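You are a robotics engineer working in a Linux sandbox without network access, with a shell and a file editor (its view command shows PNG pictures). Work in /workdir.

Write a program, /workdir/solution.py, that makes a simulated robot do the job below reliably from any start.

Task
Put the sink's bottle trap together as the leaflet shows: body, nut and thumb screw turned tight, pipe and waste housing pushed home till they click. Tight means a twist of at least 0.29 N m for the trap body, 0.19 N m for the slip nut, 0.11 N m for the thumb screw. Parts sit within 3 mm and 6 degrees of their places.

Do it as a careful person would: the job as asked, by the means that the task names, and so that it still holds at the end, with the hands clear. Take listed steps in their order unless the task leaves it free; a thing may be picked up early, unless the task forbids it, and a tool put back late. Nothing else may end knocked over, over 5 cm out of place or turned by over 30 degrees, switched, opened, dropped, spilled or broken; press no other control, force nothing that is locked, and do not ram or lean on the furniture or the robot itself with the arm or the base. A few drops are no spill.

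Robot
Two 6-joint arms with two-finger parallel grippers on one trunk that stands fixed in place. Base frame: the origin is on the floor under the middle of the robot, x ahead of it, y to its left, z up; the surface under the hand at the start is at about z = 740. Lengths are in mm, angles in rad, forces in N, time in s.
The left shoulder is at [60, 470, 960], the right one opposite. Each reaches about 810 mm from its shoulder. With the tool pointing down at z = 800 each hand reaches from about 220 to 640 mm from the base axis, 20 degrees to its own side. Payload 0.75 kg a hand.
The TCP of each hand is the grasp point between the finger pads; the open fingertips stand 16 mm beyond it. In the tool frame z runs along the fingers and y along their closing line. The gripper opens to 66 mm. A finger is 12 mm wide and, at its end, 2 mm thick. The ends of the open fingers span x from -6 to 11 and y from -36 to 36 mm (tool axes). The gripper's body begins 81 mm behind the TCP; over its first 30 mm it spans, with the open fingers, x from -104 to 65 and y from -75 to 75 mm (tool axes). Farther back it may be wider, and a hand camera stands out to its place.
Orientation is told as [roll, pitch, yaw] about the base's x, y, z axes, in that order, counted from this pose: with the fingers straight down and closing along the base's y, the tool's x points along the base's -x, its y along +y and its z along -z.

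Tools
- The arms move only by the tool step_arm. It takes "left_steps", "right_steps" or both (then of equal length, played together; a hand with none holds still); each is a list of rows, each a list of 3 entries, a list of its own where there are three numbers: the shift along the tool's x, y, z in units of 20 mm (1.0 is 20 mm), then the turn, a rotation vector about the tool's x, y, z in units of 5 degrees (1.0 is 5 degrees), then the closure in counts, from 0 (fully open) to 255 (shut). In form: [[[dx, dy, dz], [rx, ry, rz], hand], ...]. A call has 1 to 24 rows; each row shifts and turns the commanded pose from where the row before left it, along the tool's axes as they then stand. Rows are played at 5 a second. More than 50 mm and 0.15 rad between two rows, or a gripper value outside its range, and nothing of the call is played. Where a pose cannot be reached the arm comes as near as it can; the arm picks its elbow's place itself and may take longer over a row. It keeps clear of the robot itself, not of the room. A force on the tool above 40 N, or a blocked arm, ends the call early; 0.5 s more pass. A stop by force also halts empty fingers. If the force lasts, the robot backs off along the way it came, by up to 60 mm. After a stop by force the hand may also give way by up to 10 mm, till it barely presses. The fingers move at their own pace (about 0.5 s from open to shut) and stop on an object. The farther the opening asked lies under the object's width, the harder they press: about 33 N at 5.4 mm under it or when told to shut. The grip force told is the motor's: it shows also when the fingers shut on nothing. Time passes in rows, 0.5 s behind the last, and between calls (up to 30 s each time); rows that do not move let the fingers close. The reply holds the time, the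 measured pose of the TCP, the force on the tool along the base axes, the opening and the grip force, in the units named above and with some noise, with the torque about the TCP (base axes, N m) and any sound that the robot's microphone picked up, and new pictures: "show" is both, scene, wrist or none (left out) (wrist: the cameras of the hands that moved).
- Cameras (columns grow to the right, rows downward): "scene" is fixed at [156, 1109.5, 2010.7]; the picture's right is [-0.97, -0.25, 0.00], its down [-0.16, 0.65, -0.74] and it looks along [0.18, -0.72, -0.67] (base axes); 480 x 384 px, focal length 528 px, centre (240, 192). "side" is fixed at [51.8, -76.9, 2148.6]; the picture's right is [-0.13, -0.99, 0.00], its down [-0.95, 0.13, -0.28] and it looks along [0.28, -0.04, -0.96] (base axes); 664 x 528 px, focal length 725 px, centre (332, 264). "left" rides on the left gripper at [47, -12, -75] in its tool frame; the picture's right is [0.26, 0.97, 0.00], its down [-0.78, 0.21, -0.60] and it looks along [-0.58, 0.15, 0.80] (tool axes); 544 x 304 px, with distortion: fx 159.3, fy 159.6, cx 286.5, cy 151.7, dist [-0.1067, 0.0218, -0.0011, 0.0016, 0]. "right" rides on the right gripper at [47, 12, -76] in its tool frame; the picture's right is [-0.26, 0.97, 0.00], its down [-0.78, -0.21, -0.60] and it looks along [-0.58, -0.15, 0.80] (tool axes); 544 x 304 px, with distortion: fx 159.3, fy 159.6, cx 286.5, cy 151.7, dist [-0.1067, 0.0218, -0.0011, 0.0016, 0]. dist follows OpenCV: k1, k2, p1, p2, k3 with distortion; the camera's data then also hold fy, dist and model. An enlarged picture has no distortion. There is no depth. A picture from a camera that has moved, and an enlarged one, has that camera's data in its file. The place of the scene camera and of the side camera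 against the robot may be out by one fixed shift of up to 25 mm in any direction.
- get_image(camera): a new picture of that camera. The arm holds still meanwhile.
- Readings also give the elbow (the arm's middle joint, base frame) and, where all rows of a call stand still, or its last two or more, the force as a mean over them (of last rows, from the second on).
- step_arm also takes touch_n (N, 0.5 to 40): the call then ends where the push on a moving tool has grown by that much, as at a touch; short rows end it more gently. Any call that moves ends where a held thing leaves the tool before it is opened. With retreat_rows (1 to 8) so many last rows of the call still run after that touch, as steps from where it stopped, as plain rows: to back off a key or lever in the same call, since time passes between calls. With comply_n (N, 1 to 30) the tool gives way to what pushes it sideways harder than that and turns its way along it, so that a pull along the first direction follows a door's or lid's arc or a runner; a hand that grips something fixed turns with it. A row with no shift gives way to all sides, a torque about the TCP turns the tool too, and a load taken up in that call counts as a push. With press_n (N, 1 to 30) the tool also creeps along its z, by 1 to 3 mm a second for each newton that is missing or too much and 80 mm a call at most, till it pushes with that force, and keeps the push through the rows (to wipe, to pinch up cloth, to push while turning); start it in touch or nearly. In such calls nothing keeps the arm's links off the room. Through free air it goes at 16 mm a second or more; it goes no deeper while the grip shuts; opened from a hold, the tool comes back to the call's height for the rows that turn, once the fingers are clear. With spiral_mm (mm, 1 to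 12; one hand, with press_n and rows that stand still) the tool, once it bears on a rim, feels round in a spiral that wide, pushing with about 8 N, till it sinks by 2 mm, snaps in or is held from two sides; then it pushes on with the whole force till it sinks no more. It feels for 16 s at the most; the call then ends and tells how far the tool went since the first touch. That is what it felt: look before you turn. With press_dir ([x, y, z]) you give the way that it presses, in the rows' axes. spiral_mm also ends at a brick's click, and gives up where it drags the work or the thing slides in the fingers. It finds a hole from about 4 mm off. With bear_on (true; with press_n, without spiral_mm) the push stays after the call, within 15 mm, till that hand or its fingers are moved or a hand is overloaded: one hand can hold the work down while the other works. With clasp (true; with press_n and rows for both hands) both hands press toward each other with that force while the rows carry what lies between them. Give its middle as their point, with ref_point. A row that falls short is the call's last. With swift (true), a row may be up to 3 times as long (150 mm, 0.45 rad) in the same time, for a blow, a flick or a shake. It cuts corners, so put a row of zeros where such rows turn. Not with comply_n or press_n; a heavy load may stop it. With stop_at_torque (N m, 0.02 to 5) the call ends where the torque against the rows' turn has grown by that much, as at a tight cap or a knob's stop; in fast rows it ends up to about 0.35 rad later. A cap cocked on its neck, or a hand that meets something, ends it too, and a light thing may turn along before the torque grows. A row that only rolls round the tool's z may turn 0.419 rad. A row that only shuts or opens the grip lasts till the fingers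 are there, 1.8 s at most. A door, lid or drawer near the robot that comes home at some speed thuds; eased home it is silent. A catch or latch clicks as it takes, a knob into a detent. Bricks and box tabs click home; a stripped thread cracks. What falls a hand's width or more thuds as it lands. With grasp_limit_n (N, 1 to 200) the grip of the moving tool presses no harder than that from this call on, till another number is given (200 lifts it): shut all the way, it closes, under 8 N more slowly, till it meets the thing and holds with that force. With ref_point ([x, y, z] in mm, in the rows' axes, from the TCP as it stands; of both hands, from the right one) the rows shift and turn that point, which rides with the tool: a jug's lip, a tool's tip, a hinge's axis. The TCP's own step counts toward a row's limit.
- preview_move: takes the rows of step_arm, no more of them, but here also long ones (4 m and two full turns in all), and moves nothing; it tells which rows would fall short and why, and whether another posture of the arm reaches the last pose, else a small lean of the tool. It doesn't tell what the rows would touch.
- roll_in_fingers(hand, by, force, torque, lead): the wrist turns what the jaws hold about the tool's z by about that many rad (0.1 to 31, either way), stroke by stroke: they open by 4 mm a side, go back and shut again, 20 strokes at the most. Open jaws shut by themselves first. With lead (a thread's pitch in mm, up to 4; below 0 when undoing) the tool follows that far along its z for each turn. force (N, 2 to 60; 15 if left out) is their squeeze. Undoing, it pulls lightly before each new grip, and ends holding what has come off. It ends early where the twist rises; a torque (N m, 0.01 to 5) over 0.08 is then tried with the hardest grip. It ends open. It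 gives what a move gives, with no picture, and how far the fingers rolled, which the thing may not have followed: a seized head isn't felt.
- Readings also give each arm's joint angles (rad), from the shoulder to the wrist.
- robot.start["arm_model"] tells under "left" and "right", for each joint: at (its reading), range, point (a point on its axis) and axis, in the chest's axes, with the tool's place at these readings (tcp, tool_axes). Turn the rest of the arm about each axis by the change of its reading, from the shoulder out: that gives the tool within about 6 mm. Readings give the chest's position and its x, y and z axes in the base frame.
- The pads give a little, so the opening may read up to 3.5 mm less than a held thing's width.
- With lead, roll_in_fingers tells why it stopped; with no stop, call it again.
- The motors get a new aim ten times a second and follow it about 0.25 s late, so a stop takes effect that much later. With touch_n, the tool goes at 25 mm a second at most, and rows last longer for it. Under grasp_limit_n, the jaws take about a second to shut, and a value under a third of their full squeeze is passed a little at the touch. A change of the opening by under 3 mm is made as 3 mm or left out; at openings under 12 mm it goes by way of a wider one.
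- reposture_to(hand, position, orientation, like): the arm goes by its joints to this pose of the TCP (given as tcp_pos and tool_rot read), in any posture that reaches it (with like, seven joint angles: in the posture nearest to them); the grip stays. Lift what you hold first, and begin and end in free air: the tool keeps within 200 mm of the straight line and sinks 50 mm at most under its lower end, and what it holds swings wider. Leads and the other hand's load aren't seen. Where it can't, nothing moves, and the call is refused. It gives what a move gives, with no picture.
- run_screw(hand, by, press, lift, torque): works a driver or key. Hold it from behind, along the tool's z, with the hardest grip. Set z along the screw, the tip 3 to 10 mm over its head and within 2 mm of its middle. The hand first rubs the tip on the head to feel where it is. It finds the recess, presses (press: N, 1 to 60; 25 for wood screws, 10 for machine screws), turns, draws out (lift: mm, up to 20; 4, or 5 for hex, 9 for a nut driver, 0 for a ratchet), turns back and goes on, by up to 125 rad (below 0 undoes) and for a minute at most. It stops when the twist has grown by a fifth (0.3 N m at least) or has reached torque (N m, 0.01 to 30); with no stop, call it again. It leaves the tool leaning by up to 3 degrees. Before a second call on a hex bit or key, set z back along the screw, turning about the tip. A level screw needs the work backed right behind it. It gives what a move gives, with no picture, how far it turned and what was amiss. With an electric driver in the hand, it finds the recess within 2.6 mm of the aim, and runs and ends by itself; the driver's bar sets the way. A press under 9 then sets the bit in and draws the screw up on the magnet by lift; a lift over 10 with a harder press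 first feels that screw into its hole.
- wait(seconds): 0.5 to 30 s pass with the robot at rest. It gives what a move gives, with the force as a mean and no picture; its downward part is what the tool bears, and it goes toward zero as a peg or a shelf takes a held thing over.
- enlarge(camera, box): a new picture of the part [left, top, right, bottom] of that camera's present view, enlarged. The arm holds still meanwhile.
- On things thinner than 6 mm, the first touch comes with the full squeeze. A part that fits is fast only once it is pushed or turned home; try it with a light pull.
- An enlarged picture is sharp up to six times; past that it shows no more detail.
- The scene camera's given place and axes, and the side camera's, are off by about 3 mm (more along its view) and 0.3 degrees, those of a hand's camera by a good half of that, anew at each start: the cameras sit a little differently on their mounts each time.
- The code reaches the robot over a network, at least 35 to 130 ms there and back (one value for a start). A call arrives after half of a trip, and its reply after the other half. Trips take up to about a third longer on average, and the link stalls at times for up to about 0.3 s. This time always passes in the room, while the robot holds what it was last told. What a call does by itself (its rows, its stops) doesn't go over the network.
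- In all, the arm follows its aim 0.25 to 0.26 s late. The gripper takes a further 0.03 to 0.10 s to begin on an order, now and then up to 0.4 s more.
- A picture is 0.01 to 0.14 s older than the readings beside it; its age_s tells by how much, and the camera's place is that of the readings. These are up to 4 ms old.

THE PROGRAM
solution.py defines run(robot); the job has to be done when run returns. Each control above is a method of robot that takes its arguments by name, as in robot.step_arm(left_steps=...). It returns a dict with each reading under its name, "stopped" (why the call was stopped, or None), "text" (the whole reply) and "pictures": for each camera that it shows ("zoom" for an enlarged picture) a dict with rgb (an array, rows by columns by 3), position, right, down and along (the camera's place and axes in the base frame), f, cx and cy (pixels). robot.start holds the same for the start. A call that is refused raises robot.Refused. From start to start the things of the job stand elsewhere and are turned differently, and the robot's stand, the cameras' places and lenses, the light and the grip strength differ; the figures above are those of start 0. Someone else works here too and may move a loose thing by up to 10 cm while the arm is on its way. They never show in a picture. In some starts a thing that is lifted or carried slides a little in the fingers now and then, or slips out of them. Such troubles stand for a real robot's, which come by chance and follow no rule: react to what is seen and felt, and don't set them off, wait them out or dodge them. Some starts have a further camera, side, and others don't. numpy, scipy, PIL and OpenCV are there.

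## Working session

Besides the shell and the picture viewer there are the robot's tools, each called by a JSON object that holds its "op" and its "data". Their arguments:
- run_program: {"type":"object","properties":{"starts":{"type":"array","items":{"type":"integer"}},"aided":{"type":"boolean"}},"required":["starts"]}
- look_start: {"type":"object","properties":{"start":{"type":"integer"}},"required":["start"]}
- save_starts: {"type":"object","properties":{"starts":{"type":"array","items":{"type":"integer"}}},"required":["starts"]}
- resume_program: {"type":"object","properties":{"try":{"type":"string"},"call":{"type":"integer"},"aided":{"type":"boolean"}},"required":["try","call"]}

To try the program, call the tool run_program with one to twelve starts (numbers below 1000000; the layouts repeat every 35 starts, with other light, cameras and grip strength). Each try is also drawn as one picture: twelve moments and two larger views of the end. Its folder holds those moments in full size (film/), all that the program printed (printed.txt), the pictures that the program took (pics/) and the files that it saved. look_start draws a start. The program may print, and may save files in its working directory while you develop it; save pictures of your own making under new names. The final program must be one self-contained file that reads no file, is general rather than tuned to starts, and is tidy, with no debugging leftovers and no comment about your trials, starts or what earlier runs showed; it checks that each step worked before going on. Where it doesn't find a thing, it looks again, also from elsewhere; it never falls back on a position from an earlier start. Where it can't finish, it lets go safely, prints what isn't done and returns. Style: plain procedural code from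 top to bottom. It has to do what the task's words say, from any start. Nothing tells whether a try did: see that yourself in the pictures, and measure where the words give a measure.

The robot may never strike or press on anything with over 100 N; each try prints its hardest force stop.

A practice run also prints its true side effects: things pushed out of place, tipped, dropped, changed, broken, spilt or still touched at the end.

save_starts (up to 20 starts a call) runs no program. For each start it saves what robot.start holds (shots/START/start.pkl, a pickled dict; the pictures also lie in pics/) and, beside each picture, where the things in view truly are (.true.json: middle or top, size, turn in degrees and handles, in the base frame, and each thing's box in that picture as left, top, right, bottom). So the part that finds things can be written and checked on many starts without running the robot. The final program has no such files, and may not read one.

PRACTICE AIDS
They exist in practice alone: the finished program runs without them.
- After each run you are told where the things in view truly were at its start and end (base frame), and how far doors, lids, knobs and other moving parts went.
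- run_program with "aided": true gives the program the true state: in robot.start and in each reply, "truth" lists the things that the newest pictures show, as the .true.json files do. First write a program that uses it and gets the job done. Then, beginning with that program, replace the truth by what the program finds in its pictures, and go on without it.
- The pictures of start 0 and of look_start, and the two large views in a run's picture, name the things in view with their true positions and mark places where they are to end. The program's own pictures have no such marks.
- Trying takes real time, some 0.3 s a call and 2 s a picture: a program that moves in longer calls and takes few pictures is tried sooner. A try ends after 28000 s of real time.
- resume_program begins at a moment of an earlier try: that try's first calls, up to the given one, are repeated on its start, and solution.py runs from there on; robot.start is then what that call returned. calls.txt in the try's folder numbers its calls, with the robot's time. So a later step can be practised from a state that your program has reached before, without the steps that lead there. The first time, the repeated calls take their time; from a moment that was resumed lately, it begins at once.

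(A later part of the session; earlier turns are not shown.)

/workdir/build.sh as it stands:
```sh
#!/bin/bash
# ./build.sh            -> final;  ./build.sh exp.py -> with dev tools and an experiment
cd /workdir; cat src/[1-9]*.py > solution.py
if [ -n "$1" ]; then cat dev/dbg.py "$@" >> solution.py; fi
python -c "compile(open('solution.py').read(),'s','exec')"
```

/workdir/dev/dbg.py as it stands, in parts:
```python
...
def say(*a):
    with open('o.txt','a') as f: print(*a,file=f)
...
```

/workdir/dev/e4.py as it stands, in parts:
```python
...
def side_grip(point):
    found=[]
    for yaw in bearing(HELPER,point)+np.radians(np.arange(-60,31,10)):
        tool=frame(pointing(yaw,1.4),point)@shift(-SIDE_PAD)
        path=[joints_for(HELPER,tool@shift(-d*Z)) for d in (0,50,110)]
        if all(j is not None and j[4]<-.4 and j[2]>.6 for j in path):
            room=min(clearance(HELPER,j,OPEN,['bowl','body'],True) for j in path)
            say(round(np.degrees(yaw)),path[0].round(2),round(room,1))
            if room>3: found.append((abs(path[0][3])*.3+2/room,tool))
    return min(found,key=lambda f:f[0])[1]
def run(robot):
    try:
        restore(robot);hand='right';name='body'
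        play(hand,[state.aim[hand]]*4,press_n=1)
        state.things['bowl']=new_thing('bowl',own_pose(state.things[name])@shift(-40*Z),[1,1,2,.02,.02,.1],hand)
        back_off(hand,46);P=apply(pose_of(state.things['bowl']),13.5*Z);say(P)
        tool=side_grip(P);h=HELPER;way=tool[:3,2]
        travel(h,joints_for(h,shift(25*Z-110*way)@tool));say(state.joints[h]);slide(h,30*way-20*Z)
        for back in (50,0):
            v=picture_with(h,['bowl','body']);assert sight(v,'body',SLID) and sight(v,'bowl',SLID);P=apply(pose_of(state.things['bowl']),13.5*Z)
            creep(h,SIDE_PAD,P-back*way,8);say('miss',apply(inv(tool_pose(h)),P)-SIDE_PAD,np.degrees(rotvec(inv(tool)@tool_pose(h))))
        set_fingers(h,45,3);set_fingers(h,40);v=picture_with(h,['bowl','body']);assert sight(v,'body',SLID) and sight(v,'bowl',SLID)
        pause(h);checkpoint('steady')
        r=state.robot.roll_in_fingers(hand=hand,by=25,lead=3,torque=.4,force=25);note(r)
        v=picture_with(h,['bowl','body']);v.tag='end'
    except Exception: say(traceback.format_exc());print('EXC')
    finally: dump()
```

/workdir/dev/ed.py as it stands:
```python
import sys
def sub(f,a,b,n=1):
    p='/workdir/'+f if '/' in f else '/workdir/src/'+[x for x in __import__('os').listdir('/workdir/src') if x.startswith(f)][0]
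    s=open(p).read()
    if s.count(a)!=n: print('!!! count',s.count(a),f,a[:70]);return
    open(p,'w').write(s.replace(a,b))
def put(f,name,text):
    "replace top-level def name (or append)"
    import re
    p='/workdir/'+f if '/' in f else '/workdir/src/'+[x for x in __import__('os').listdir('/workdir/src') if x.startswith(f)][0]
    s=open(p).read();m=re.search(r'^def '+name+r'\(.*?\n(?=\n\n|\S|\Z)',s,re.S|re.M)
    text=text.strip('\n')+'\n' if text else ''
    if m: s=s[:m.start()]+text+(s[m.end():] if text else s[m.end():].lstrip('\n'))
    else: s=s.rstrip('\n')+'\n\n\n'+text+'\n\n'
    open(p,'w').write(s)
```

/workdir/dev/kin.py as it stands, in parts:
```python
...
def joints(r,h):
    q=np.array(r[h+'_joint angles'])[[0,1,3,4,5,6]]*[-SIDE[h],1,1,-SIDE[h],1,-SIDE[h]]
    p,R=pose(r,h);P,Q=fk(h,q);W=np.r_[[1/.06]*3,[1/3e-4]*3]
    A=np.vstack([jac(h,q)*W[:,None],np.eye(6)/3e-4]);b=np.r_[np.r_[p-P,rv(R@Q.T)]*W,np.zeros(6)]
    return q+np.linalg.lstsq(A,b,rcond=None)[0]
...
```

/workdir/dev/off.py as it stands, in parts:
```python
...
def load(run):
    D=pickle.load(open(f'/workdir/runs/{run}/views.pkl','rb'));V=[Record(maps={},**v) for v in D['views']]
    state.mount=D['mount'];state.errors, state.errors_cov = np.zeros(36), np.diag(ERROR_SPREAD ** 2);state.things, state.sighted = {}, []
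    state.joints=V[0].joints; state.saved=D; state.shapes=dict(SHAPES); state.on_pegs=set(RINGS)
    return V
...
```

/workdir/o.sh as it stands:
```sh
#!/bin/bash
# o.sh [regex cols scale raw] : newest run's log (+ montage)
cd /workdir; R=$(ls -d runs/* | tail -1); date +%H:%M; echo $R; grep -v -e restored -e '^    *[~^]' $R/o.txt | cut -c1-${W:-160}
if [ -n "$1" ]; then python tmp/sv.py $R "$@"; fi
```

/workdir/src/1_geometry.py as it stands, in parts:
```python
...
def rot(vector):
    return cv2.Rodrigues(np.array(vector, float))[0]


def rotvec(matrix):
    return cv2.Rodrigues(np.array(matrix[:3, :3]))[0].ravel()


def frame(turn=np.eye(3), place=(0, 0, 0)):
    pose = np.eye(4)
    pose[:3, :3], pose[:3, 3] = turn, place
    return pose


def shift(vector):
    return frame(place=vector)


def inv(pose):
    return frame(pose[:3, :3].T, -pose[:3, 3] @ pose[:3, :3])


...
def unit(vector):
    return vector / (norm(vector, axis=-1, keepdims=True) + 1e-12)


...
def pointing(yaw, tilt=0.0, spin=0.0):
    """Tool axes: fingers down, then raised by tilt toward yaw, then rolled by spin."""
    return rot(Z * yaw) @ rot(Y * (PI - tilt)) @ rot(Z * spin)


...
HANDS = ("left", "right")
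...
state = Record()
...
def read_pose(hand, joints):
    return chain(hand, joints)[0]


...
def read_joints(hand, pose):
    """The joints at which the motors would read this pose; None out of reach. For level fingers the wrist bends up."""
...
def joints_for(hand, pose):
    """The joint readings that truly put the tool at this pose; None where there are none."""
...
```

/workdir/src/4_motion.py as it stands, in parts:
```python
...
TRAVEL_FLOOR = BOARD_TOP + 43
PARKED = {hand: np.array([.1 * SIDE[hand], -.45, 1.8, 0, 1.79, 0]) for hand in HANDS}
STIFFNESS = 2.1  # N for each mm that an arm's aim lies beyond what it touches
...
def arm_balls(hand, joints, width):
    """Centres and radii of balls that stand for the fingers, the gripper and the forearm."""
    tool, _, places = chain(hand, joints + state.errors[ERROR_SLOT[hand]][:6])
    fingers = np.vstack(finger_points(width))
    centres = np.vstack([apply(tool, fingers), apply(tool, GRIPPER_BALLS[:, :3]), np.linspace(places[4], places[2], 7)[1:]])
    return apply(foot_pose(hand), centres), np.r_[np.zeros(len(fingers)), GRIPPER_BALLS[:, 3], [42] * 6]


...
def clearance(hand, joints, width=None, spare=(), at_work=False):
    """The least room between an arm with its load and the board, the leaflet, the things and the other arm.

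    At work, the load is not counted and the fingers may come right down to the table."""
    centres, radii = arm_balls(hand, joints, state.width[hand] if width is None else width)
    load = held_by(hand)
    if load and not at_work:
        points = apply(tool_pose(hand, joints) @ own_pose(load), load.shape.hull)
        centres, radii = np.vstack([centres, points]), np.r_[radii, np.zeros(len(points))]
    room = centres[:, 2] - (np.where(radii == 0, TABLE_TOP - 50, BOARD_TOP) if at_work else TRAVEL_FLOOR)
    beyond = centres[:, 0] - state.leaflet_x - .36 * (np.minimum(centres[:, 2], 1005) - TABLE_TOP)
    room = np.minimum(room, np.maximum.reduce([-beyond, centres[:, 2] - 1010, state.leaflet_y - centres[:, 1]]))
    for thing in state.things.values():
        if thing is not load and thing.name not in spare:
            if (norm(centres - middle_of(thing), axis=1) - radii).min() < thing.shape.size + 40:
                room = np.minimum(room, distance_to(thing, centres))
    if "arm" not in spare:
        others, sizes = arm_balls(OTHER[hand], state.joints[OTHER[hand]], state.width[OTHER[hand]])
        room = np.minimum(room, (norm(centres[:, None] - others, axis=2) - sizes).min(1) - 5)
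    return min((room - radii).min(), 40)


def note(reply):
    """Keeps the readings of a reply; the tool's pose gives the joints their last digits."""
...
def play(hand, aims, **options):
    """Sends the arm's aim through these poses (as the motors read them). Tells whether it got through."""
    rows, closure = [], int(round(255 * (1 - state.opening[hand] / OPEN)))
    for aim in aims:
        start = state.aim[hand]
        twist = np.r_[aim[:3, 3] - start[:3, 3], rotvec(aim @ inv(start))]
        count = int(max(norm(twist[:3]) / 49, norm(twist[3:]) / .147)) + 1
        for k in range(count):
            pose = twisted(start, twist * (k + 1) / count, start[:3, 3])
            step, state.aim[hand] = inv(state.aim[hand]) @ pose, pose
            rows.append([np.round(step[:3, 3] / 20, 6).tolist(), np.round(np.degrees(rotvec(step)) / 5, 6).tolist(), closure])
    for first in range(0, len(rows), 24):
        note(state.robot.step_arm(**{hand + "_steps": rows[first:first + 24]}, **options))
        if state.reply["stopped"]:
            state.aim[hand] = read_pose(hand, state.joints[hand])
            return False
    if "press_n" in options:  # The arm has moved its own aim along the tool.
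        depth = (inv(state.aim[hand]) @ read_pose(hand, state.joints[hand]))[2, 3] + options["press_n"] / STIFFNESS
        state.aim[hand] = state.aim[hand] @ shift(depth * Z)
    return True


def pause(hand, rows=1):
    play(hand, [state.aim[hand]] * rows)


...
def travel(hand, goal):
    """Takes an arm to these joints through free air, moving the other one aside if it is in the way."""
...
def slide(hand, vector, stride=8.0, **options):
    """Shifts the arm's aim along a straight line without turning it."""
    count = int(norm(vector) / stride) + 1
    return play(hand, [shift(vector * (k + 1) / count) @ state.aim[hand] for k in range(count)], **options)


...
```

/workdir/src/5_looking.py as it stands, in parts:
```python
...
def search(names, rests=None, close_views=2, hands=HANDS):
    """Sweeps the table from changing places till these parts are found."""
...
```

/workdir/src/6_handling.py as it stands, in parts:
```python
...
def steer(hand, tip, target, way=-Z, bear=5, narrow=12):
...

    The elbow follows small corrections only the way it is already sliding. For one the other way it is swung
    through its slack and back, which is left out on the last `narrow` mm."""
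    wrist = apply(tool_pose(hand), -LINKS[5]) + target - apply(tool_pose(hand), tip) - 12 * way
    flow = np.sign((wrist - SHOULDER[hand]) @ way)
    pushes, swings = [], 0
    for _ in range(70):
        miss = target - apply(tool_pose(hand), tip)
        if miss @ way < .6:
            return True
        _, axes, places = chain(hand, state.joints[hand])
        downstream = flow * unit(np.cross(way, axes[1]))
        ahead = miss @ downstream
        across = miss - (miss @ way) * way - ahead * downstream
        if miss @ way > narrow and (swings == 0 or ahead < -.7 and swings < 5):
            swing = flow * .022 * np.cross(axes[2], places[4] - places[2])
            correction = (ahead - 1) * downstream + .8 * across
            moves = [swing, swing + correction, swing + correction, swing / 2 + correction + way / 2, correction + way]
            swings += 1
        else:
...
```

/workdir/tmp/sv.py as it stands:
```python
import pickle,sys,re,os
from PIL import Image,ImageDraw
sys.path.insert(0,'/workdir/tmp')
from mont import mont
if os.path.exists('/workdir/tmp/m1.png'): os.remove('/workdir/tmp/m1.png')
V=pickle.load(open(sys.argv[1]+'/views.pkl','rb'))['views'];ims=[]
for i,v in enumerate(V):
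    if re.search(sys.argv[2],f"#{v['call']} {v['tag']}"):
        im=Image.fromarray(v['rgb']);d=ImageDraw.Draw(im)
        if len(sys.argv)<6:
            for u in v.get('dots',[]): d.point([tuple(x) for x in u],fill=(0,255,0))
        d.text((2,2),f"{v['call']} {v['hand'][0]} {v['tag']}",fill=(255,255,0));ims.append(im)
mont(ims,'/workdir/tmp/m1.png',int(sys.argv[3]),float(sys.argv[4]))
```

```bash
cd /workdir; W=220 ./o.sh . 2 0.8 | tail -40; tail -22 runs/050_start0/moves.txt | cut -c1-150
```

```text
10:45
runs/050_start0
#367 back_off rad [-2.4 -3.4 -2.1 -2.5 -1.3 -1.4 -0.6 -0.3  1.3] tan 1.5
[318.25  -6.4  812.83]
-122 [-0.71  0.98  1.45  1.62 -1.34 -0.69] -1.0
-112 [-0.73  0.91  1.63  1.43 -1.23 -0.57] 8.7
-102 [-0.76  0.86  1.78  1.2  -1.15 -0.44] 14.2
-92 [-0.82  0.82  1.9   0.94 -1.11 -0.31] 14.2
-82 [-0.89  0.79  1.99  0.66 -1.09 -0.18] 14.2
-72 [-0.98  0.77  2.05  0.35 -1.09 -0.07] 14.2
-62 [-1.09  0.77  2.07  0.05 -1.09  0.02] 14.2
-52 [-1.19  0.77  2.05 -0.26 -1.09  0.12] 14.2
-42 [-1.28  0.79  1.99 -0.56 -1.09  0.23] 14.2
-32 [-1.36  0.81  1.9  -0.85 -1.11  0.35] 14.2
[-1.08  0.51  2.5   0.05 -1.28  0.02]
   !! 369 step_arm None ["left hand out of reach, approached as far as the arm can: row 5 (row 5: the arm would meet the robot's body; short by 5.0 mm and 0.0 rad)"]
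#370 l sight ok s0.78 h0.66 x4 s0.78 h0.66 x1 body at [317.2  -5.8 841.7] tilt 0.8 in hand [-0.1 -0.6 77.4] axis [  0.8  -0.2 -57.3]
#370 l sight ok s0.79 h0.77 x0 s0.78 h0.77 x0 bowl at [318.  -6. 802.] tilt 0.9 in hand [ -1.   -0.1 117.1] axis [  0.9  -0.3 -57.3]
miss [10.27 -2.76 83.57] [ 0.04 -0.35  0.08]
#391 l sight ok s0.76 h0.70 x2 s0.76 h0.70 x0 body at [317.6  -4.  845.8] tilt 1.2 in hand [-0.2 -0.5 77.3] axis [  0.9  -0.3 -57.3]
#391 l sight ok s0.80 h0.82 x4 s0.80 h0.78 x0 bowl at [318.8  -4.2 806.2] tilt 1.3 in hand [ -1.4   0.2 116.9] axis [  1.1  -0.4 -57.3]
miss [ 6.4  -0.47 77.48] [ 0.16 -0.29  0.11]
#414 l sight ok s0.75 h0.49 x2 s0.75 h0.49 x0 body at [317.4  -3.1 848.5] tilt 1.3 in hand [-0.3 -0.6 77.2] axis [  1.   -0.2 -57.3]
#414 l sight ok s0.80 h0.79 x2 s0.80 h0.80 x0 bowl at [318.8  -2.9 808.7] tilt 1.5 in hand [ -1.4   0.1 117. ] axis [  1.   -0.4 -57.3]
== checkpoint steady call 415 t 542.8
   !! 416 roll_in_fingers the grip shut on nothing ['fingers rolled: 0.0', 'strokes: 0', 'stopped: the grip shut on nothing']
394  l 1 r454.0 t-586.8 z842.2 F -3 0 2.5 Mz 0.01 w 66.0 0.2 q6 0.02 lag 16 -451 789 7 -342 15 ["left hand out of reach, approached as far as the arm 
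395  l 1 r454.1 t-586.7 z842.2 F -3 -0 2.9 Mz -0.03 w 66.0 0.2 q6 0.02 lag 16 -468 830 5 -365 17 ["left hand out of reach, approached as far as the ar
396  l 1 r454.1 t-586.7 z842.2 F -2 0 2.7 Mz 0.05 w 66.0 0.1 q6 0.02 lag 15 -486 872 3 -389 18 ["left hand out of reach, approached as far as the arm 
397  l 1 r454.2 t-586.9 z842.2 F -3 0 2.6 Mz 0.04 w 66.0 0.0 q6 0.02 lag 14 -504 914 2 -414 21 ["left hand out of reach, approached as far as the arm 
398  l 1 r454.3 t-587.2 z842.2 F -3 0 3.1 Mz 0.04 w 66.0 0.1 q6 0.02 lag 12 -523 958 -1 -439 23 ["left hand out of reach, approached as far as the arm
399  l 1 r454.3 t-587.0 z842.2 F -2 0 2.6 Mz 0.01 w 66.0 0.1 q6 0.02 lag 11 -543 1004 -5 -464 26 ["left hand out of reach, approached as far as the ar
400  l 1 r454.5 t-587.0 z842.2 F -3 -0 2.9 Mz 0.01 w 66.0 0.0 q6 0.02 lag 10 -564 1051 -8 -490 29 ["left hand out of reach, approached as far as the a
401  l 1 r454.6 t-587.1 z842.2 F -2 1 2.4 Mz 0.04 w 66.0 0.0 q6 0.02 lag 9 -586 1100 -11 -517 32 ["left hand out of reach, approached as far as the ar
402  l 1 r454.6 t-587.1 z842.2 F -1 0 1.9 Mz 0.02 w 66.0 0.1 q6 0.02 lag 8 -609 1151 -14 -546 36 ["left hand out of reach, approached as far as the ar
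403  l 1 r454.6 t-587.4 z842.2 F -2 0 2.9 Mz 0.01 w 66.0 0.0 q6 0.02 lag 7 -633 1205 -17 -575 40 ["left hand out of reach, approached as far as the ar
404  l 1 r454.6 t-587.4 z842.2 F -2 1 2.2 Mz 0.01 w 66.0 0.1 q6 0.02 lag 5 -659 1262 -22 -605 45 ["left hand out of reach, approached as far as the ar
405  l 1 r454.7 t-587.4 z842.2 F -2 0 1.8 Mz 0.03 w 66.0 0.0 q6 0.02 lag 4 -687 1321 -27 -637 50 ["left hand out of reach, approached as far as the ar
406  l 1 r454.7 t-587.4 z842.2 F -1 -0 2.5 Mz 0.05 w 66.0 0.0 q6 0.02 lag 2 -717 1386 -34 -672 57 ["left hand out of reach, approached as far as the a
407  l 1 r454.7 t-587.5 z842.3 F -1 0 2.1 Mz 0.0 w 66.0 0.1 q6 0.02 lag 1 -750 1455 -41 -708 65 ["left hand out of reach, approached as far as the arm
408  l 1 r457.6 t-587.5 z842.5 F -5 -0 4.6 Mz 0.03 w 66.0 0.1 q6 0.02 lag -1 -785 1522 -51 -739 75 ["left hand out of reach, approached as far as the 
409  l 1 r457.7 t-587.4 z842.4 F -4 0 4.9 Mz 0.03 w 66.0 0.0 q6 0.02 lag -2 -828 1609 -63 -783 87 ["left hand out of reach, approached as far as the a
410  l 1 r458.0 t-587.4 z842.4 F -3 1 4.5 Mz 0.01 w 66.0 0.0 q6 0.02 lag -3 -878 1711 -78 -834 103 ["left hand out of reach, approached as far as the 
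411  l 1 r458.0 t-587.6 z842.4 F -3 -0 3.1 Mz 0.02 w 66.0 0.0 q6 0.02 lag -4 -943 1843 -104 -901 131 ["left hand out of reach, approached as far as th
412  l 3 r458.1 t-587.6 z840.8 F -3 1 2.3 Mz -0.04 w 45.0 0.1 q6 0.02 lag -4 -938 1841 -104 -902 131 grasp_limit_n=3 
413  l 3 r458.2 t-587.4 z841.3 F -3 1 5.0 Mz -0.01 w 40.0 0.0 q6 0.02 lag -4 -935 1840 -105 -910 131 grasp_limit_n=200 
415  l 1 r458.1 t-587.5 z841.3 F -3 0 5.0 Mz -0.03 w 40.0 0.0 q6 0.02 lag -4 -935 1840 -104 -909 131 
416 roll r 0 r534.4 t585.4 z909.8 F 1 -0 0.7 Mz -0.01 w 0.0 24.3 q6 3.06 lag -5 31 32 -4 -49 401 hand=right by=25 lead=3 torque=0.4 force=25 ['fingers
```

View /workdir/tmp/m1.png

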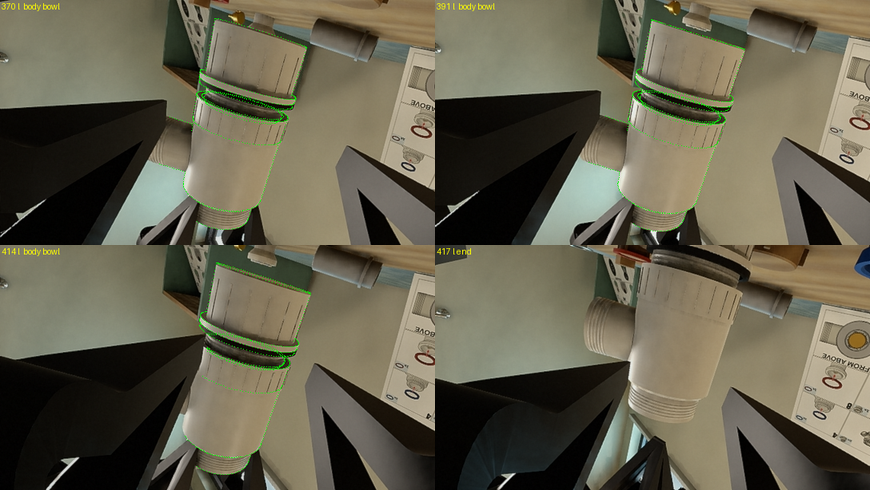

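```bash
cd /workdir; grep -E '^(36[6-9]|37[0-9]|38[0-9]|39[0-3]) ' runs/050_start0/moves.txt | sed 's/left hand out of reach, approached as far as the arm can//' | cut -c1-200 | awk 'NR<12||NR%3==0'
```

```text
366  r 1 r527.8 t583.9 z883.9 F 0 1 -6.5 Mz 0.01 w 43.8 29.6 q6 2.66 lag -2 25 21 -13 -4 0 
367  r 3 r529.3 t583.7 z916.6 F 0 1 -5.0 Mz -0.01 w 43.8 29.6 q6 2.66 lag -3 25 19 -14 -2 1 
368  l 22 r430.4 t-585.9 z865.8 F 2 0 4.2 Mz 0.03 w 66.0 0.1 q6 0.02 lag 9 -12 -8 4 7 -1 
369  l 5 r452.8 t-586.6 z843.0 F -4 0 5.5 Mz -0.05 w 66.0 0.1 q6 0.02 lag 6 -30 21 2 4 0 [": row 5 (row 5: the arm would meet the robot's body; short by 5.0 mm and 0.0 rad)"]
371  l 1 r451.9 t-586.1 z842.9 F -4 1 4.1 Mz -0.04 w 66.0 0.0 q6 0.02 lag 8 -43 49 5 -10 0 [": row 1 (row 1: the arm would meet the robot's body; short by 7.0 mm and 0.0 rad)"]
372  l 1 r452.8 t-586.1 z842.8 F -5 1 4.2 Mz -0.09 w 66.0 0.1 q6 0.02 lag 9 -60 76 5 -19 0 [": row 1 (row 1: the arm would meet the robot's body; short by 8.0 mm and 0.0 rad)"]
373  l 1 r452.9 t-586.1 z842.9 F -3 1 3.1 Mz -0.06 w 66.0 0.1 q6 0.02 lag 11 -78 106 7 -32 1 [": row 1 (row 1: the arm would meet the robot's body; short by 8.0 mm and 0.0 rad)"]
374  l 1 r452.9 t-586.3 z842.9 F -4 1 4.3 Mz -0.03 w 66.0 0.1 q6 0.02 lag 12 -96 136 8 -44 1 [": row 1 (row 1: the arm would meet the robot's body; short by 9.0 mm and 0.0 rad)"]
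375  l 1 r453.0 t-586.4 z842.9 F -3 0 3.4 Mz -0.04 w 66.0 0.1 q6 0.02 lag 12 -113 166 9 -57 2 [": row 1 (row 1: the arm would meet the robot's body; short by 8.0 mm and 0.0 rad)"]
376  l 1 r453.1 t-586.4 z842.9 F -3 2 3.3 Mz -0.04 w 66.0 0.1 q6 0.02 lag 13 -131 197 9 -70 2 [": row 1 (row 1: the arm would meet the robot's body; short by 8.0 mm and 0.0 rad)"]
377  l 1 r453.2 t-586.5 z842.9 F -4 0 3.5 Mz -0.01 w 66.0 0.1 q6 0.02 lag 13 -149 228 9 -83 3 [": row 1 (row 1: the arm would meet the robot's body; short by 8.0 mm and 0.0 rad)"]
378  l 1 r453.2 t-586.3 z842.9 F -4 0 3.5 Mz -0.04 w 66.0 0.1 q6 0.02 lag 14 -167 260 10 -97 3 [": row 1 (row 1: the arm would meet the robot's body; short by 8.0 mm and 0.0 rad)"]
381  l 1 r453.4 t-586.4 z843.1 F -3 1 2.6 Mz -0.02 w 66.0 0.1 q6 0.02 lag 16 -223 356 11 -138 5 [": row 1 (row 1: the arm would meet the robot's body; short by 8.0 mm and 0.0 rad)"]
384  l 1 r453.7 t-586.4 z843.0 F -2 1 3.8 Mz -0.03 w 66.0 0.0 q6 0.02 lag 18 -281 456 12 -181 7 [": row 1 (row 1: the arm would meet the robot's body; short by 8.0 mm and 0.0 rad)"]
387  l 1 r453.7 t-586.5 z843.0 F -2 -0 4.2 Mz -0.03 w 66.0 0.0 q6 0.02 lag 18 -340 562 11 -227 8 [": row 1 (row 1: the arm would meet the robot's body; short by 8.0 mm and 0.0 rad)"]
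390  l 1 r453.8 t-586.8 z843.0 F -2 0 2.8 Mz 0.01 w 66.0 0.0 q6 0.02 lag 19 -402 673 12 -277 10 [": row 1 (row 1: the arm would meet the robot's body; short by 8.0 mm and 0.0 rad)"]
```

View /workdir/runs/050_start0/film.png

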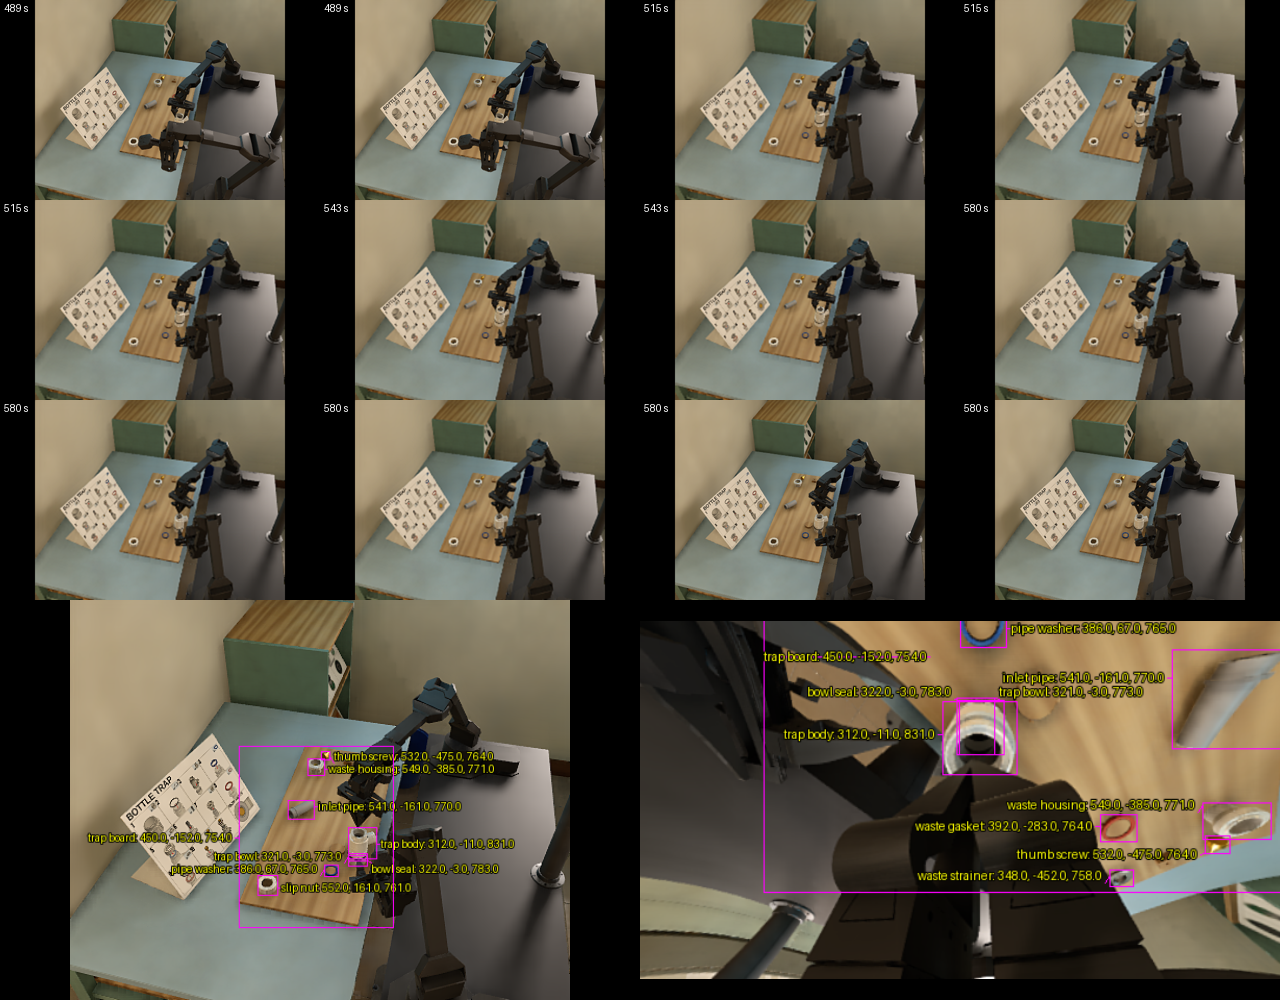

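```bash
cd /workdir; cat > dev/e5.py <<'E'
import re
def prev(robot,hand,aims,closure=0):
    rows=[];a=state.aim[hand]
    for p in aims:
        s=inv(a)@p;a=p;rows.append([(s[:3,3]/20).tolist(),(np.degrees(rotvec(s))/5).tolist(),closure])
    r=robot.preview_move(**{hand+'_steps':rows})
    return [l for l in r['text'].split('\n') if not l.startswith(('right_','chest','left_','time','truth'))]
def run(robot):
    state.robot, state.joints, state.width = robot, {}, {}
    note(robot.start);state.aim = {hand: read_pose(hand, state.joints[hand]) for hand in HANDS};state.opening={'left':66,'right':34}
    L,R=state.aim['left'],state.aim['right'];say(L[:3,3],R[:3,3]);way=unit(L[:3,2]*[1,1,0])
    for turn in range(3):
        say('q6',state.joints['right'][5])
        for dz in (-23,-45,-70,-100):
            say(dz,prev(robot,'left',[shift(dz*Z)@L,shift(dz*Z+140*way)@L]))
        play('right',[state.aim['right']@frame(rot(-1.3*Z))])
E
./build.sh dev/e5.py
```

```text
(no output)
```

{"op": "resume_program", "data": {"try": "050_start0", "call": 368}}

```text
start 0: the program ran to its end; ended at 512 s after 15 calls; force stops 0; side effects: tp body is still touched; picture: runs/051_start0/film.png
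truly, at the start (base frame, mm): trap bowl middle [441.0, -137.0, 773.0], turned -108.0 degrees; bowl seal middle [396.0, -16.0, 763.0], turned -90.0 degrees; pipe washer middle [396.0, 74.0, 765.0], turned -90.0 degrees; waste gasket middle [397.0, -276.0, 764.0], turned -90.0 degrees; waste strainer middle [350.0, -445.0, 758.0], turned -138.0 degrees; trap body middle [540.0, -26.0, 777.0], turned 26.0 degrees; slip nut middle [563.0, 165.0, 761.0], turned 123.0 degrees; inlet pipe middle [547.0, -156.0, 770.0], turned 149.0 degrees; waste housing middle [552.0, -381.0, 771.0], turned 104.0 degrees; thumb screw middle [532.0, -473.0, 764.0], turned -20.0 degrees; trap board middle [456.0, -146.0, 754.0], turned -90.0 degrees
truly, at the end (base frame, mm): trap bowl middle [319.0, -3.0, 826.0], turned 64.0 degrees; bowl seal middle [318.0, -4.0, 836.0], turned 150.0 degrees; pipe washer middle [386.0, 67.0, 765.0], turned -89.0 degrees; waste gasket middle [392.0, -283.0, 764.0], turned -89.0 degrees; waste strainer middle [348.0, -452.0, 758.0], turned -137.0 degrees; trap body middle [321.0, 7.0, 884.0], turned 82.0 degrees; slip nut middle [552.0, 161.0, 761.0], turned 124.0 degrees; inlet pipe middle [541.0, -161.0, 770.0], turned 150.0 degrees; waste housing middle [549.0, -385.0, 771.0], turned 105.0 degrees; thumb screw middle [531.0, -475.0, 764.0], turned -19.0 degrees; trap board middle [450.0, -152.0, 754.0], turned -89.0 degrees
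```

```bash
cd /workdir; W=330 ./o.sh
```

```text
10:48
runs/051_start0
[257.03  83.46 863.15] [318.4   -3.01 919.11]
q6 2.6587547632549065
-23 ["left hand would fall short: row 1 (row 1: the arm would meet the robot's body; short by 11.0 mm and 0.0 rad; another posture of the arm reaches the last pose)"]
-45 ["left hand would fall short: row 1, 2 (row 1: the arm would meet the robot's body; short by 33.0 mm and 0.0 rad; another posture of the arm reaches the last pose)"]
-70 ["left hand would fall short: row 1, 2 (row 1: the arm would meet the robot's body; short by 58.0 mm and 0.0 rad; another posture of the arm reaches the last pose)"]
-100 ["left hand would fall short: row 1, 2 (row 1: the arm would meet the robot's body; short by 88.0 mm and 0.0 rad; another posture of the arm reaches the last pose)"]
q6 1.3653460978874787
-23 ["left hand would fall short: row 1 (row 1: the arm would meet the robot's body; short by 11.0 mm and 0.0 rad; another posture of the arm reaches the last pose)"]
-45 ["left hand would fall short: row 1, 2 (row 1: the arm would meet the robot's body; short by 33.0 mm and 0.0 rad; another posture of the arm reaches the last pose)"]
-70 ["left hand would fall short: row 1, 2 (row 1: the arm would meet the robot's body; short by 58.0 mm and 0.0 rad; another posture of the arm reaches the last pose)"]
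-100 ["left hand would fall short: row 1, 2 (row 1: the arm would meet the robot's body; short by 88.0 mm and 0.0 rad; another posture of the arm reaches the last pose)"]
q6 0.06378058062210357
-23 ["left hand would fall short: row 1 (row 1: the arm would meet the robot's body; short by 11.0 mm and 0.0 rad; another posture of the arm reaches the last pose)"]
-45 ["left hand would fall short: row 1, 2 (row 1: the arm would meet the robot's body; short by 33.0 mm and 0.0 rad; another posture of the arm reaches the last pose)"]
-70 ["left hand would fall short: row 1, 2 (row 1: the arm would meet the robot's body; short by 58.0 mm and 0.0 rad; another posture of the arm reaches the last pose)"]
-100 ["left hand would fall short: row 1, 2 (row 1: the arm would meet the robot's body; short by 88.0 mm and 0.0 rad; another posture of the arm reaches the last pose)"]
```

```bash
cd /workdir; python - <<'E'
import json,numpy as np
c=json.load(open('start0/pics/000_side.json'));print({k:v for k,v in c.items() if k!='rgb'})
R=np.c_[c['right'],c['down'],c['along']];p=np.array(c['position'])
for u in ((100,418),(300,390),(580,349)):
    d=R@np.array([(u[0]-332)/725,(u[1]-264)/725,1])
    print([ (p+d*(z-p[2])/d[2]).round() for z in (833,815,790)])
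E
cat > dev/e5.py <<'E'
import re
def prev(robot,hand,aims,closure=0):
    rows=[];a=state.aim[hand]
    for p in aims:
        s=inv(a)@p;a=p;rows.append([(s[:3,3]/20).tolist(),(np.degrees(rotvec(s))/5).tolist(),closure])
    r=robot.preview_move(**{hand+'_steps':rows})
    return ' '.join(l for l in r['text'].split('\n') if not l.startswith(('right_','chest','left_','time','truth')))
def run(robot):
    state.robot, state.joints, state.width = robot, {}, {};state.errors=np.zeros(36)
    note(robot.start);state.aim = {hand: read_pose(hand, state.joints[hand]) for hand in HANDS};state.opening={'left':66,'right':34}
    L,R=state.aim['left'],state.aim['right']
    for yaw,tilt,xs in ((-62,1.4,(220,257,280,300,320,340,360)),(-90,1.4,(220,250,280,310)),(-62,0,(170,200,215,230,260,290))):
      for x in xs:
        A=frame(pointing(np.radians(yaw),tilt),[x,200,930]);B=shift(-180*Z)@A
        t=prev(robot,'left',[shift([0,100,60])@L,A,B]);m=re.search(r'row (\d+): (.*?); short by ([\d.]+)',t)
        if m:
            C=shift(float(m[3])*Z)@B;c,r=arm_balls('left',read_joints('left',C),66)
            say(yaw,tilt,x,m[1],m[2][-12:],C[2,3],[round((c[:,2]-r)[c[:,0]-r*.7<e].min()) for e in (170,190,210) if (c[:,0]-r*.7<e).any()])
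        else: say(yaw,tilt,x,t[:60])
    for dz in (0,25,50,75,100):
        A=frame(pointing(np.radians(-100),1.4),R[:3,3]-dz*Z)
        say(dz,prev(robot,'left',[shift(40*Z)@L,A@shift(-140*Z),A])[:130])
E
./build.sh dev/e5.py
```

```text
{'position': [51.8, -76.9, 2148.6], 'right': [-0.1342, -0.991, 0.0], 'down': [-0.9517, 0.1289, -0.2788], 'along': [0.2763, -0.0374, -0.9603], 'f': 725.3, 'cx': 332.0, 'cy': 264.0, 'age_s': 0.069}
[array([203., 319., 833.]), array([205., 325., 815.]), array([208., 332., 790.])]
[array([204., -39., 833.]), array([206., -39., 815.]), array([209., -38., 790.])]
[array([ 209., -556.,  833.]), array([ 211., -562.,  815.]), array([ 214., -571.,  790.])]
```

{"op": "resume_program", "data": {"try": "050_start0", "call": 368}}

```text
start 0: the program ran to its end; ended at 505 s after 22 calls; force stops 0; side effects: tp body is still touched; picture: runs/052_start0/film.png
truly, at the start (base frame, mm): trap bowl middle [441.0, -137.0, 773.0], turned -108.0 degrees; bowl seal middle [396.0, -16.0, 763.0], turned -90.0 degrees; pipe washer middle [396.0, 74.0, 765.0], turned -90.0 degrees; waste gasket middle [397.0, -276.0, 764.0], turned -90.0 degrees; waste strainer middle [350.0, -445.0, 758.0], turned -138.0 degrees; trap body middle [540.0, -26.0, 777.0], turned 26.0 degrees; slip nut middle [563.0, 165.0, 761.0], turned 123.0 degrees; inlet pipe middle [547.0, -156.0, 770.0], turned 149.0 degrees; waste housing middle [552.0, -381.0, 771.0], turned 104.0 degrees; thumb screw middle [532.0, -473.0, 764.0], turned -20.0 degrees; trap board middle [456.0, -146.0, 754.0], turned -90.0 degrees
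truly, at the end (base frame, mm): trap bowl middle [320.0, -7.0, 823.0], turned -159.0 degrees; bowl seal middle [320.0, -7.0, 833.0], turned -73.0 degrees; pipe washer middle [386.0, 67.0, 765.0], turned -89.0 degrees; waste gasket middle [392.0, -283.0, 764.0], turned -89.0 degrees; waste strainer middle [348.0, -452.0, 758.0], turned -137.0 degrees; trap body middle [310.0, -14.0, 880.0], turned -141.0 degrees; slip nut middle [552.0, 161.0, 761.0], turned 124.0 degrees; inlet pipe middle [541.0, -161.0, 770.0], turned 150.0 degrees; waste housing middle [549.0, -385.0, 771.0], turned 105.0 degrees; thumb screw middle [531.0, -475.0, 764.0], turned -19.0 degrees; trap board middle [450.0, -152.0, 754.0], turned -89.0 degrees
```

```bash
cd /workdir; W=330 ./o.sh
```

```text
10:49
runs/052_start0
-62 1.4 220 3 robot's body 886.0 [836, 836, 836]
-62 1.4 257 3 robot's body 853.0 [842, 841, 803]
-62 1.4 280 3 robot's body 838.0 [830, 827, 826]
-62 1.4 300 3 robot's body 786.0 [778, 775]
-62 1.4 320 every row is in reach
-62 1.4 340 every row is in reach
-62 1.4 360 every row is in reach
-90 1.4 220 3 robot's body 855.0 [843, 843, 805]
-90 1.4 250 3 robot's body 839.0 [827, 827]
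-90 1.4 280 every row is in reach
-90 1.4 310 every row is in reach
-62 0 170 2 this posture 803.0 [787, 787, 787]
-62 0 200 2 this posture 785.0 [769, 769, 769]
-62 0 215 2 he shoulder) 761.0 [765, 745, 745]
-62 0 230 2 he shoulder) 756.0 [796, 748, 740]
-62 0 260 2 he shoulder) 752.0 [1080, 822, 775]
-62 0 290 2 he shoulder) 753.0 [1160, 1077, 1035]
0 every row is in reach
25 every row is in reach
50 every row is in reach
75 every row is in reach
100 every row is in reach
```

```bash
cd /workdir; cd dev; python - <<'E'
from ed import *
sub('4_','''    for thing in state.things.values():
        if thing is not load''','''    room = np.minimum(room, norm(np.maximum(centres[:, ::2] - STAND_EDGE, 0), axis=1))
    for thing in state.things.values():
        if thing is not load''')
sub('4_','''PARKED = {''','''STAND_EDGE = np.array([205, 833])  # x and z of the upper front edge of the robot's own stand
PARKED = {''')
sub('4_','and the board, the leaflet, the things and the other arm.','and the board, the leaflet, the things and the robot.')
sub('4_','''        if state.reply["stopped"]:''','''        if state.reply["stopped"] or "out of reach" in state.reply["text"]:''')
sub('6_','''        if miss @ way < .6:
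            return
        slide(hand, .8 * (miss - (miss @ way) * way) + np.clip(miss @ way, 1, stride) * way, 20)
''','''        step = .8 * (miss - (miss @ way) * way) + np.clip(miss @ way, 1, stride) * way
        if miss @ way < .6 or not slide(hand, step, 20):
            return
''')
sub('dev/e4.py',"for d in (0,50,110)]","for d in (0,40,80)]")
sub('dev/e4.py',"travel(h,joints_for(h,shift(25*Z-110*way)@tool));say(state.joints[h]);slide(h,30*way-20*Z)","travel(h,joints_for(h,shift(25*Z-100*way)@tool));say(state.joints[h]);slide(h,25*way-20*Z)")
sub('dev/e4.py',"        pause(h);checkpoint","        assert state.width[h]>46\n        pause(h);checkpoint")
E
cd ..; ./build.sh dev/e4.py
```

```text
(no output)
```

{"op": "resume_program", "data": {"try": "047_start0", "call": 357}}

```text
start 0: the program ran to its end; ended at 575 s after 32 calls; force stops 0; side effects: tp bowl is still touched; tp body is still touched; picture: runs/053_start0/film.png
truly, at the start (base frame, mm): trap bowl middle [441.0, -137.0, 773.0], turned -108.0 degrees; bowl seal middle [396.0, -16.0, 763.0], turned -90.0 degrees; pipe washer middle [396.0, 74.0, 765.0], turned -90.0 degrees; waste gasket middle [397.0, -276.0, 764.0], turned -90.0 degrees; waste strainer middle [350.0, -445.0, 758.0], turned -138.0 degrees; trap body middle [540.0, -26.0, 777.0], turned 26.0 degrees; slip nut middle [563.0, 165.0, 761.0], turned 123.0 degrees; inlet pipe middle [547.0, -156.0, 770.0], turned 149.0 degrees; waste housing middle [552.0, -381.0, 771.0], turned 104.0 degrees; thumb screw middle [532.0, -473.0, 764.0], turned -20.0 degrees; trap board middle [456.0, -146.0, 754.0], turned -90.0 degrees
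truly, at the end (base frame, mm): trap bowl middle [320.0, -5.0, 821.0], turned -159.0 degrees; bowl seal middle [321.0, -6.0, 831.0], turned -73.0 degrees; pipe washer middle [386.0, 67.0, 765.0], turned -89.0 degrees; waste gasket middle [392.0, -283.0, 764.0], turned -89.0 degrees; waste strainer middle [348.0, -452.0, 758.0], turned -137.0 degrees; trap body middle [311.0, -14.0, 878.0], turned -142.0 degrees; slip nut middle [552.0, 161.0, 761.0], turned 124.0 degrees; inlet pipe middle [541.0, -161.0, 770.0], turned 150.0 degrees; waste housing middle [549.0, -385.0, 771.0], turned 105.0 degrees; thumb screw middle [531.0, -475.0, 764.0], turned -19.0 degrees; trap board middle [450.0, -152.0, 754.0], turned -89.0 degrees
```

```bash
cd /workdir; W=220 ./o.sh . 2 0.8 | tail -40; tail -22 runs/053_start0/moves.txt | cut -c1-150
```

```text
10:54
runs/053_start0
#367 back_off rad [-2.4 -3.4 -2.1 -2.5 -1.3 -1.4 -0.6 -0.3  1.3] tan 1.5
[318.24  -6.42 812.58]
-122 [-0.71  0.98  1.45  1.62 -1.34 -0.69] -1.3
-112 [-0.73  0.91  1.63  1.43 -1.23 -0.57] 8.5
-102 [-0.76  0.86  1.78  1.2  -1.15 -0.44] 13.9
-92 [-0.82  0.82  1.9   0.94 -1.11 -0.3 ] 13.9
-82 [-0.89  0.79  1.99  0.66 -1.09 -0.18] 8.8
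-72 [-0.98  0.77  2.05  0.35 -1.09 -0.07] -14.0
-62 [-1.09  0.77  2.07  0.05 -1.09  0.02] -15.0
-52 [-1.19  0.77  2.05 -0.26 -1.09  0.12] -20.8
-42 [-1.28  0.79  1.99 -0.56 -1.09  0.22] -25.1
-32 [-1.36  0.81  1.9  -0.85 -1.11  0.35] -26.9
[-0.7   0.55  2.32  0.82 -1.21 -0.15]
#371 l sight ok s0.77 h0.70 x4 s0.78 h0.70 x1 body at [317.4  -5.5 842.1] tilt 0.9 in hand [-0.1 -0.5 77.4] axis [  0.9  -0.3 -57.3]
#371 l sight ok s0.81 h0.79 x0 s0.81 h0.79 x0 bowl at [318.2  -5.9 802.5] tilt 1.0 in hand [ -1.4  -0.1 117. ] axis [  1.1  -0.4 -57.3]
miss [ 0.42  0.06 50.12] [ 0.23 -0.21  0.3 ]
#376 l sight ok s0.75 h0.74 x1 s0.75 h0.74 x0 body at [317.4  -5.1 843.2] tilt 0.9 in hand [-0.3 -0.5 77.3] axis [  1.1  -0.3 -57.3]
#376 l sight ok s0.81 h0.83 x0 s0.81 h0.84 x0 bowl at [318.2  -5.3 803.4] tilt 1.0 in hand [ -1.5  -0.  117. ] axis [  1.   -0.4 -57.3]
miss [ 0.14 -0.04 -0.59] [ 0.4  -0.05  0.32]
#386 l sight ok s0.80 h0.57 x0 s0.80 h0.58 x0 body at [317.6  -5.3 845.4] tilt 1.1 in hand [-0.5 -0.4 77.2] axis [  1.2  -0.4 -57.3]
#386 l sight ok s0.80 h0.76 x1 s0.80 h0.76 x0 bowl at [318.6  -5.4 805.5] tilt 1.2 in hand [ -1.5   0.1 117. ] axis [  0.8  -0.3 -57.3]
== checkpoint steady call 387 t 521.7
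   !! 388 roll_in_fingers the arm has no room for the strokes ['fingers rolled: 0.052', 'strokes: 3', 'stopped: the arm has no room for the strokes']
364  r 1 r526.8 t583.8 z877.6 F -0 0 -6.1 Mz 0.04 w 43.8 30.0 q6 2.66 lag -5 28 17 -13 -3 -3 
365  r 1 r527.6 t583.8 z882.9 F 0 -0 -6.0 Mz -0.04 w 43.8 29.7 q6 2.66 lag -3 27 17 -13 -1 -1 
366  r 1 r527.8 t583.9 z883.9 F 0 1 -6.5 Mz 0.01 w 43.8 29.6 q6 2.66 lag -2 25 21 -13 -4 0 
367  r 3 r529.3 t583.7 z916.4 F 0 1 -5.0 Mz -0.01 w 43.8 29.6 q6 2.66 lag -3 25 20 -14 -2 1 
368  l 24 r449.6 t-540.9 z864.8 F 1 1 3.5 Mz 0.03 w 66.0 0.1 q6 -0.14 lag 5 -13 -13 3 9 -4 
369  l 1 r449.5 t-541.2 z864.8 F 1 2 2.9 Mz 0.05 w 66.0 0.1 q6 -0.15 lag 5 -12 -13 5 7 -5 
370  l 5 r467.6 t-555.9 z837.7 F -4 0 4.5 Mz -0.05 w 66.0 0.1 q6 -0.13 lag 2 -13 2 4 6 -10 
372  l 1 r473.9 t-559.9 z835.9 F -5 -1 4.8 Mz -0.06 w 66.0 0.1 q6 -0.13 lag 1 -11 0 4 5 -7 
373  l 1 r479.4 t-564.0 z832.4 F -5 -0 5.0 Mz -0.09 w 66.0 0.1 q6 -0.13 lag 0 -13 4 2 4 -4 
374  l 1 r487.1 t-565.8 z829.8 F -5 -1 4.5 Mz -0.08 w 66.0 0.1 q6 -0.14 lag 2 -14 1 5 6 -2 
375  l 1 r489.3 t-568.3 z828.4 F -4 0 4.7 Mz -0.11 w 66.0 0.0 q6 -0.14 lag 2 -14 2 5 5 -3 
377  l 1 r495.8 t-571.9 z826.5 F -6 -1 4.4 Mz -0.09 w 66.0 0.0 q6 -0.14 lag 2 -13 5 3 4 1 
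378  l 1 r503.4 t-573.7 z826.5 F -5 -1 5.1 Mz -0.09 w 66.0 0.1 q6 -0.15 lag 4 -16 6 7 6 -1 
379  l 1 r510.6 t-577.6 z824.7 F -6 -0 4.2 Mz -0.1 w 66.0 0.0 q6 -0.16 lag 3 -17 6 7 6 -1 
380  l 1 r517.7 t-579.6 z823.3 F -6 -1 4.3 Mz -0.11 w 66.0 0.1 q6 -0.17 lag 5 -16 6 7 6 -2 
381  l 1 r524.4 t-584.4 z821.4 F -6 0 4.8 Mz -0.11 w 66.0 0.1 q6 -0.17 lag 2 -15 8 6 5 0 
382  l 1 r531.8 t-585.1 z821.7 F -6 0 5.5 Mz -0.1 w 66.0 0.1 q6 -0.18 lag 6 -18 10 9 4 1 
383  l 1 r535.4 t-587.6 z820.6 F -4 0 4.6 Mz -0.1 w 66.0 0.0 q6 -0.19 lag 4 -18 9 8 7 1 
384  l 3 r536.2 t-588.2 z819.6 F -5 -1 2.5 Mz 0.09 w 51.0 4.2 q6 -0.19 lag 2 -14 5 5 7 -1 grasp_limit_n=3 
385  l 3 r536.3 t-588.2 z819.8 F -3 1 3.7 Mz 0.06 w 50.5 31.0 q6 -0.19 lag 2 -12 5 3 3 -1 grasp_limit_n=200 
387  l 1 r536.3 t-588.3 z820.1 F -2 -1 2.8 Mz 0.01 w 50.5 30.9 q6 -0.19 lag 2 -12 4 3 2 -1 
388 roll r 0 r533.9 t583.8 z905.9 F 8 1 5.9 Mz 0.11 w 54.0 22.0 q6 3.06 lag -10 27 53 2 -71 399 hand=right by=25 lead=3 torque=0.4 force=25 ['fingers 
```

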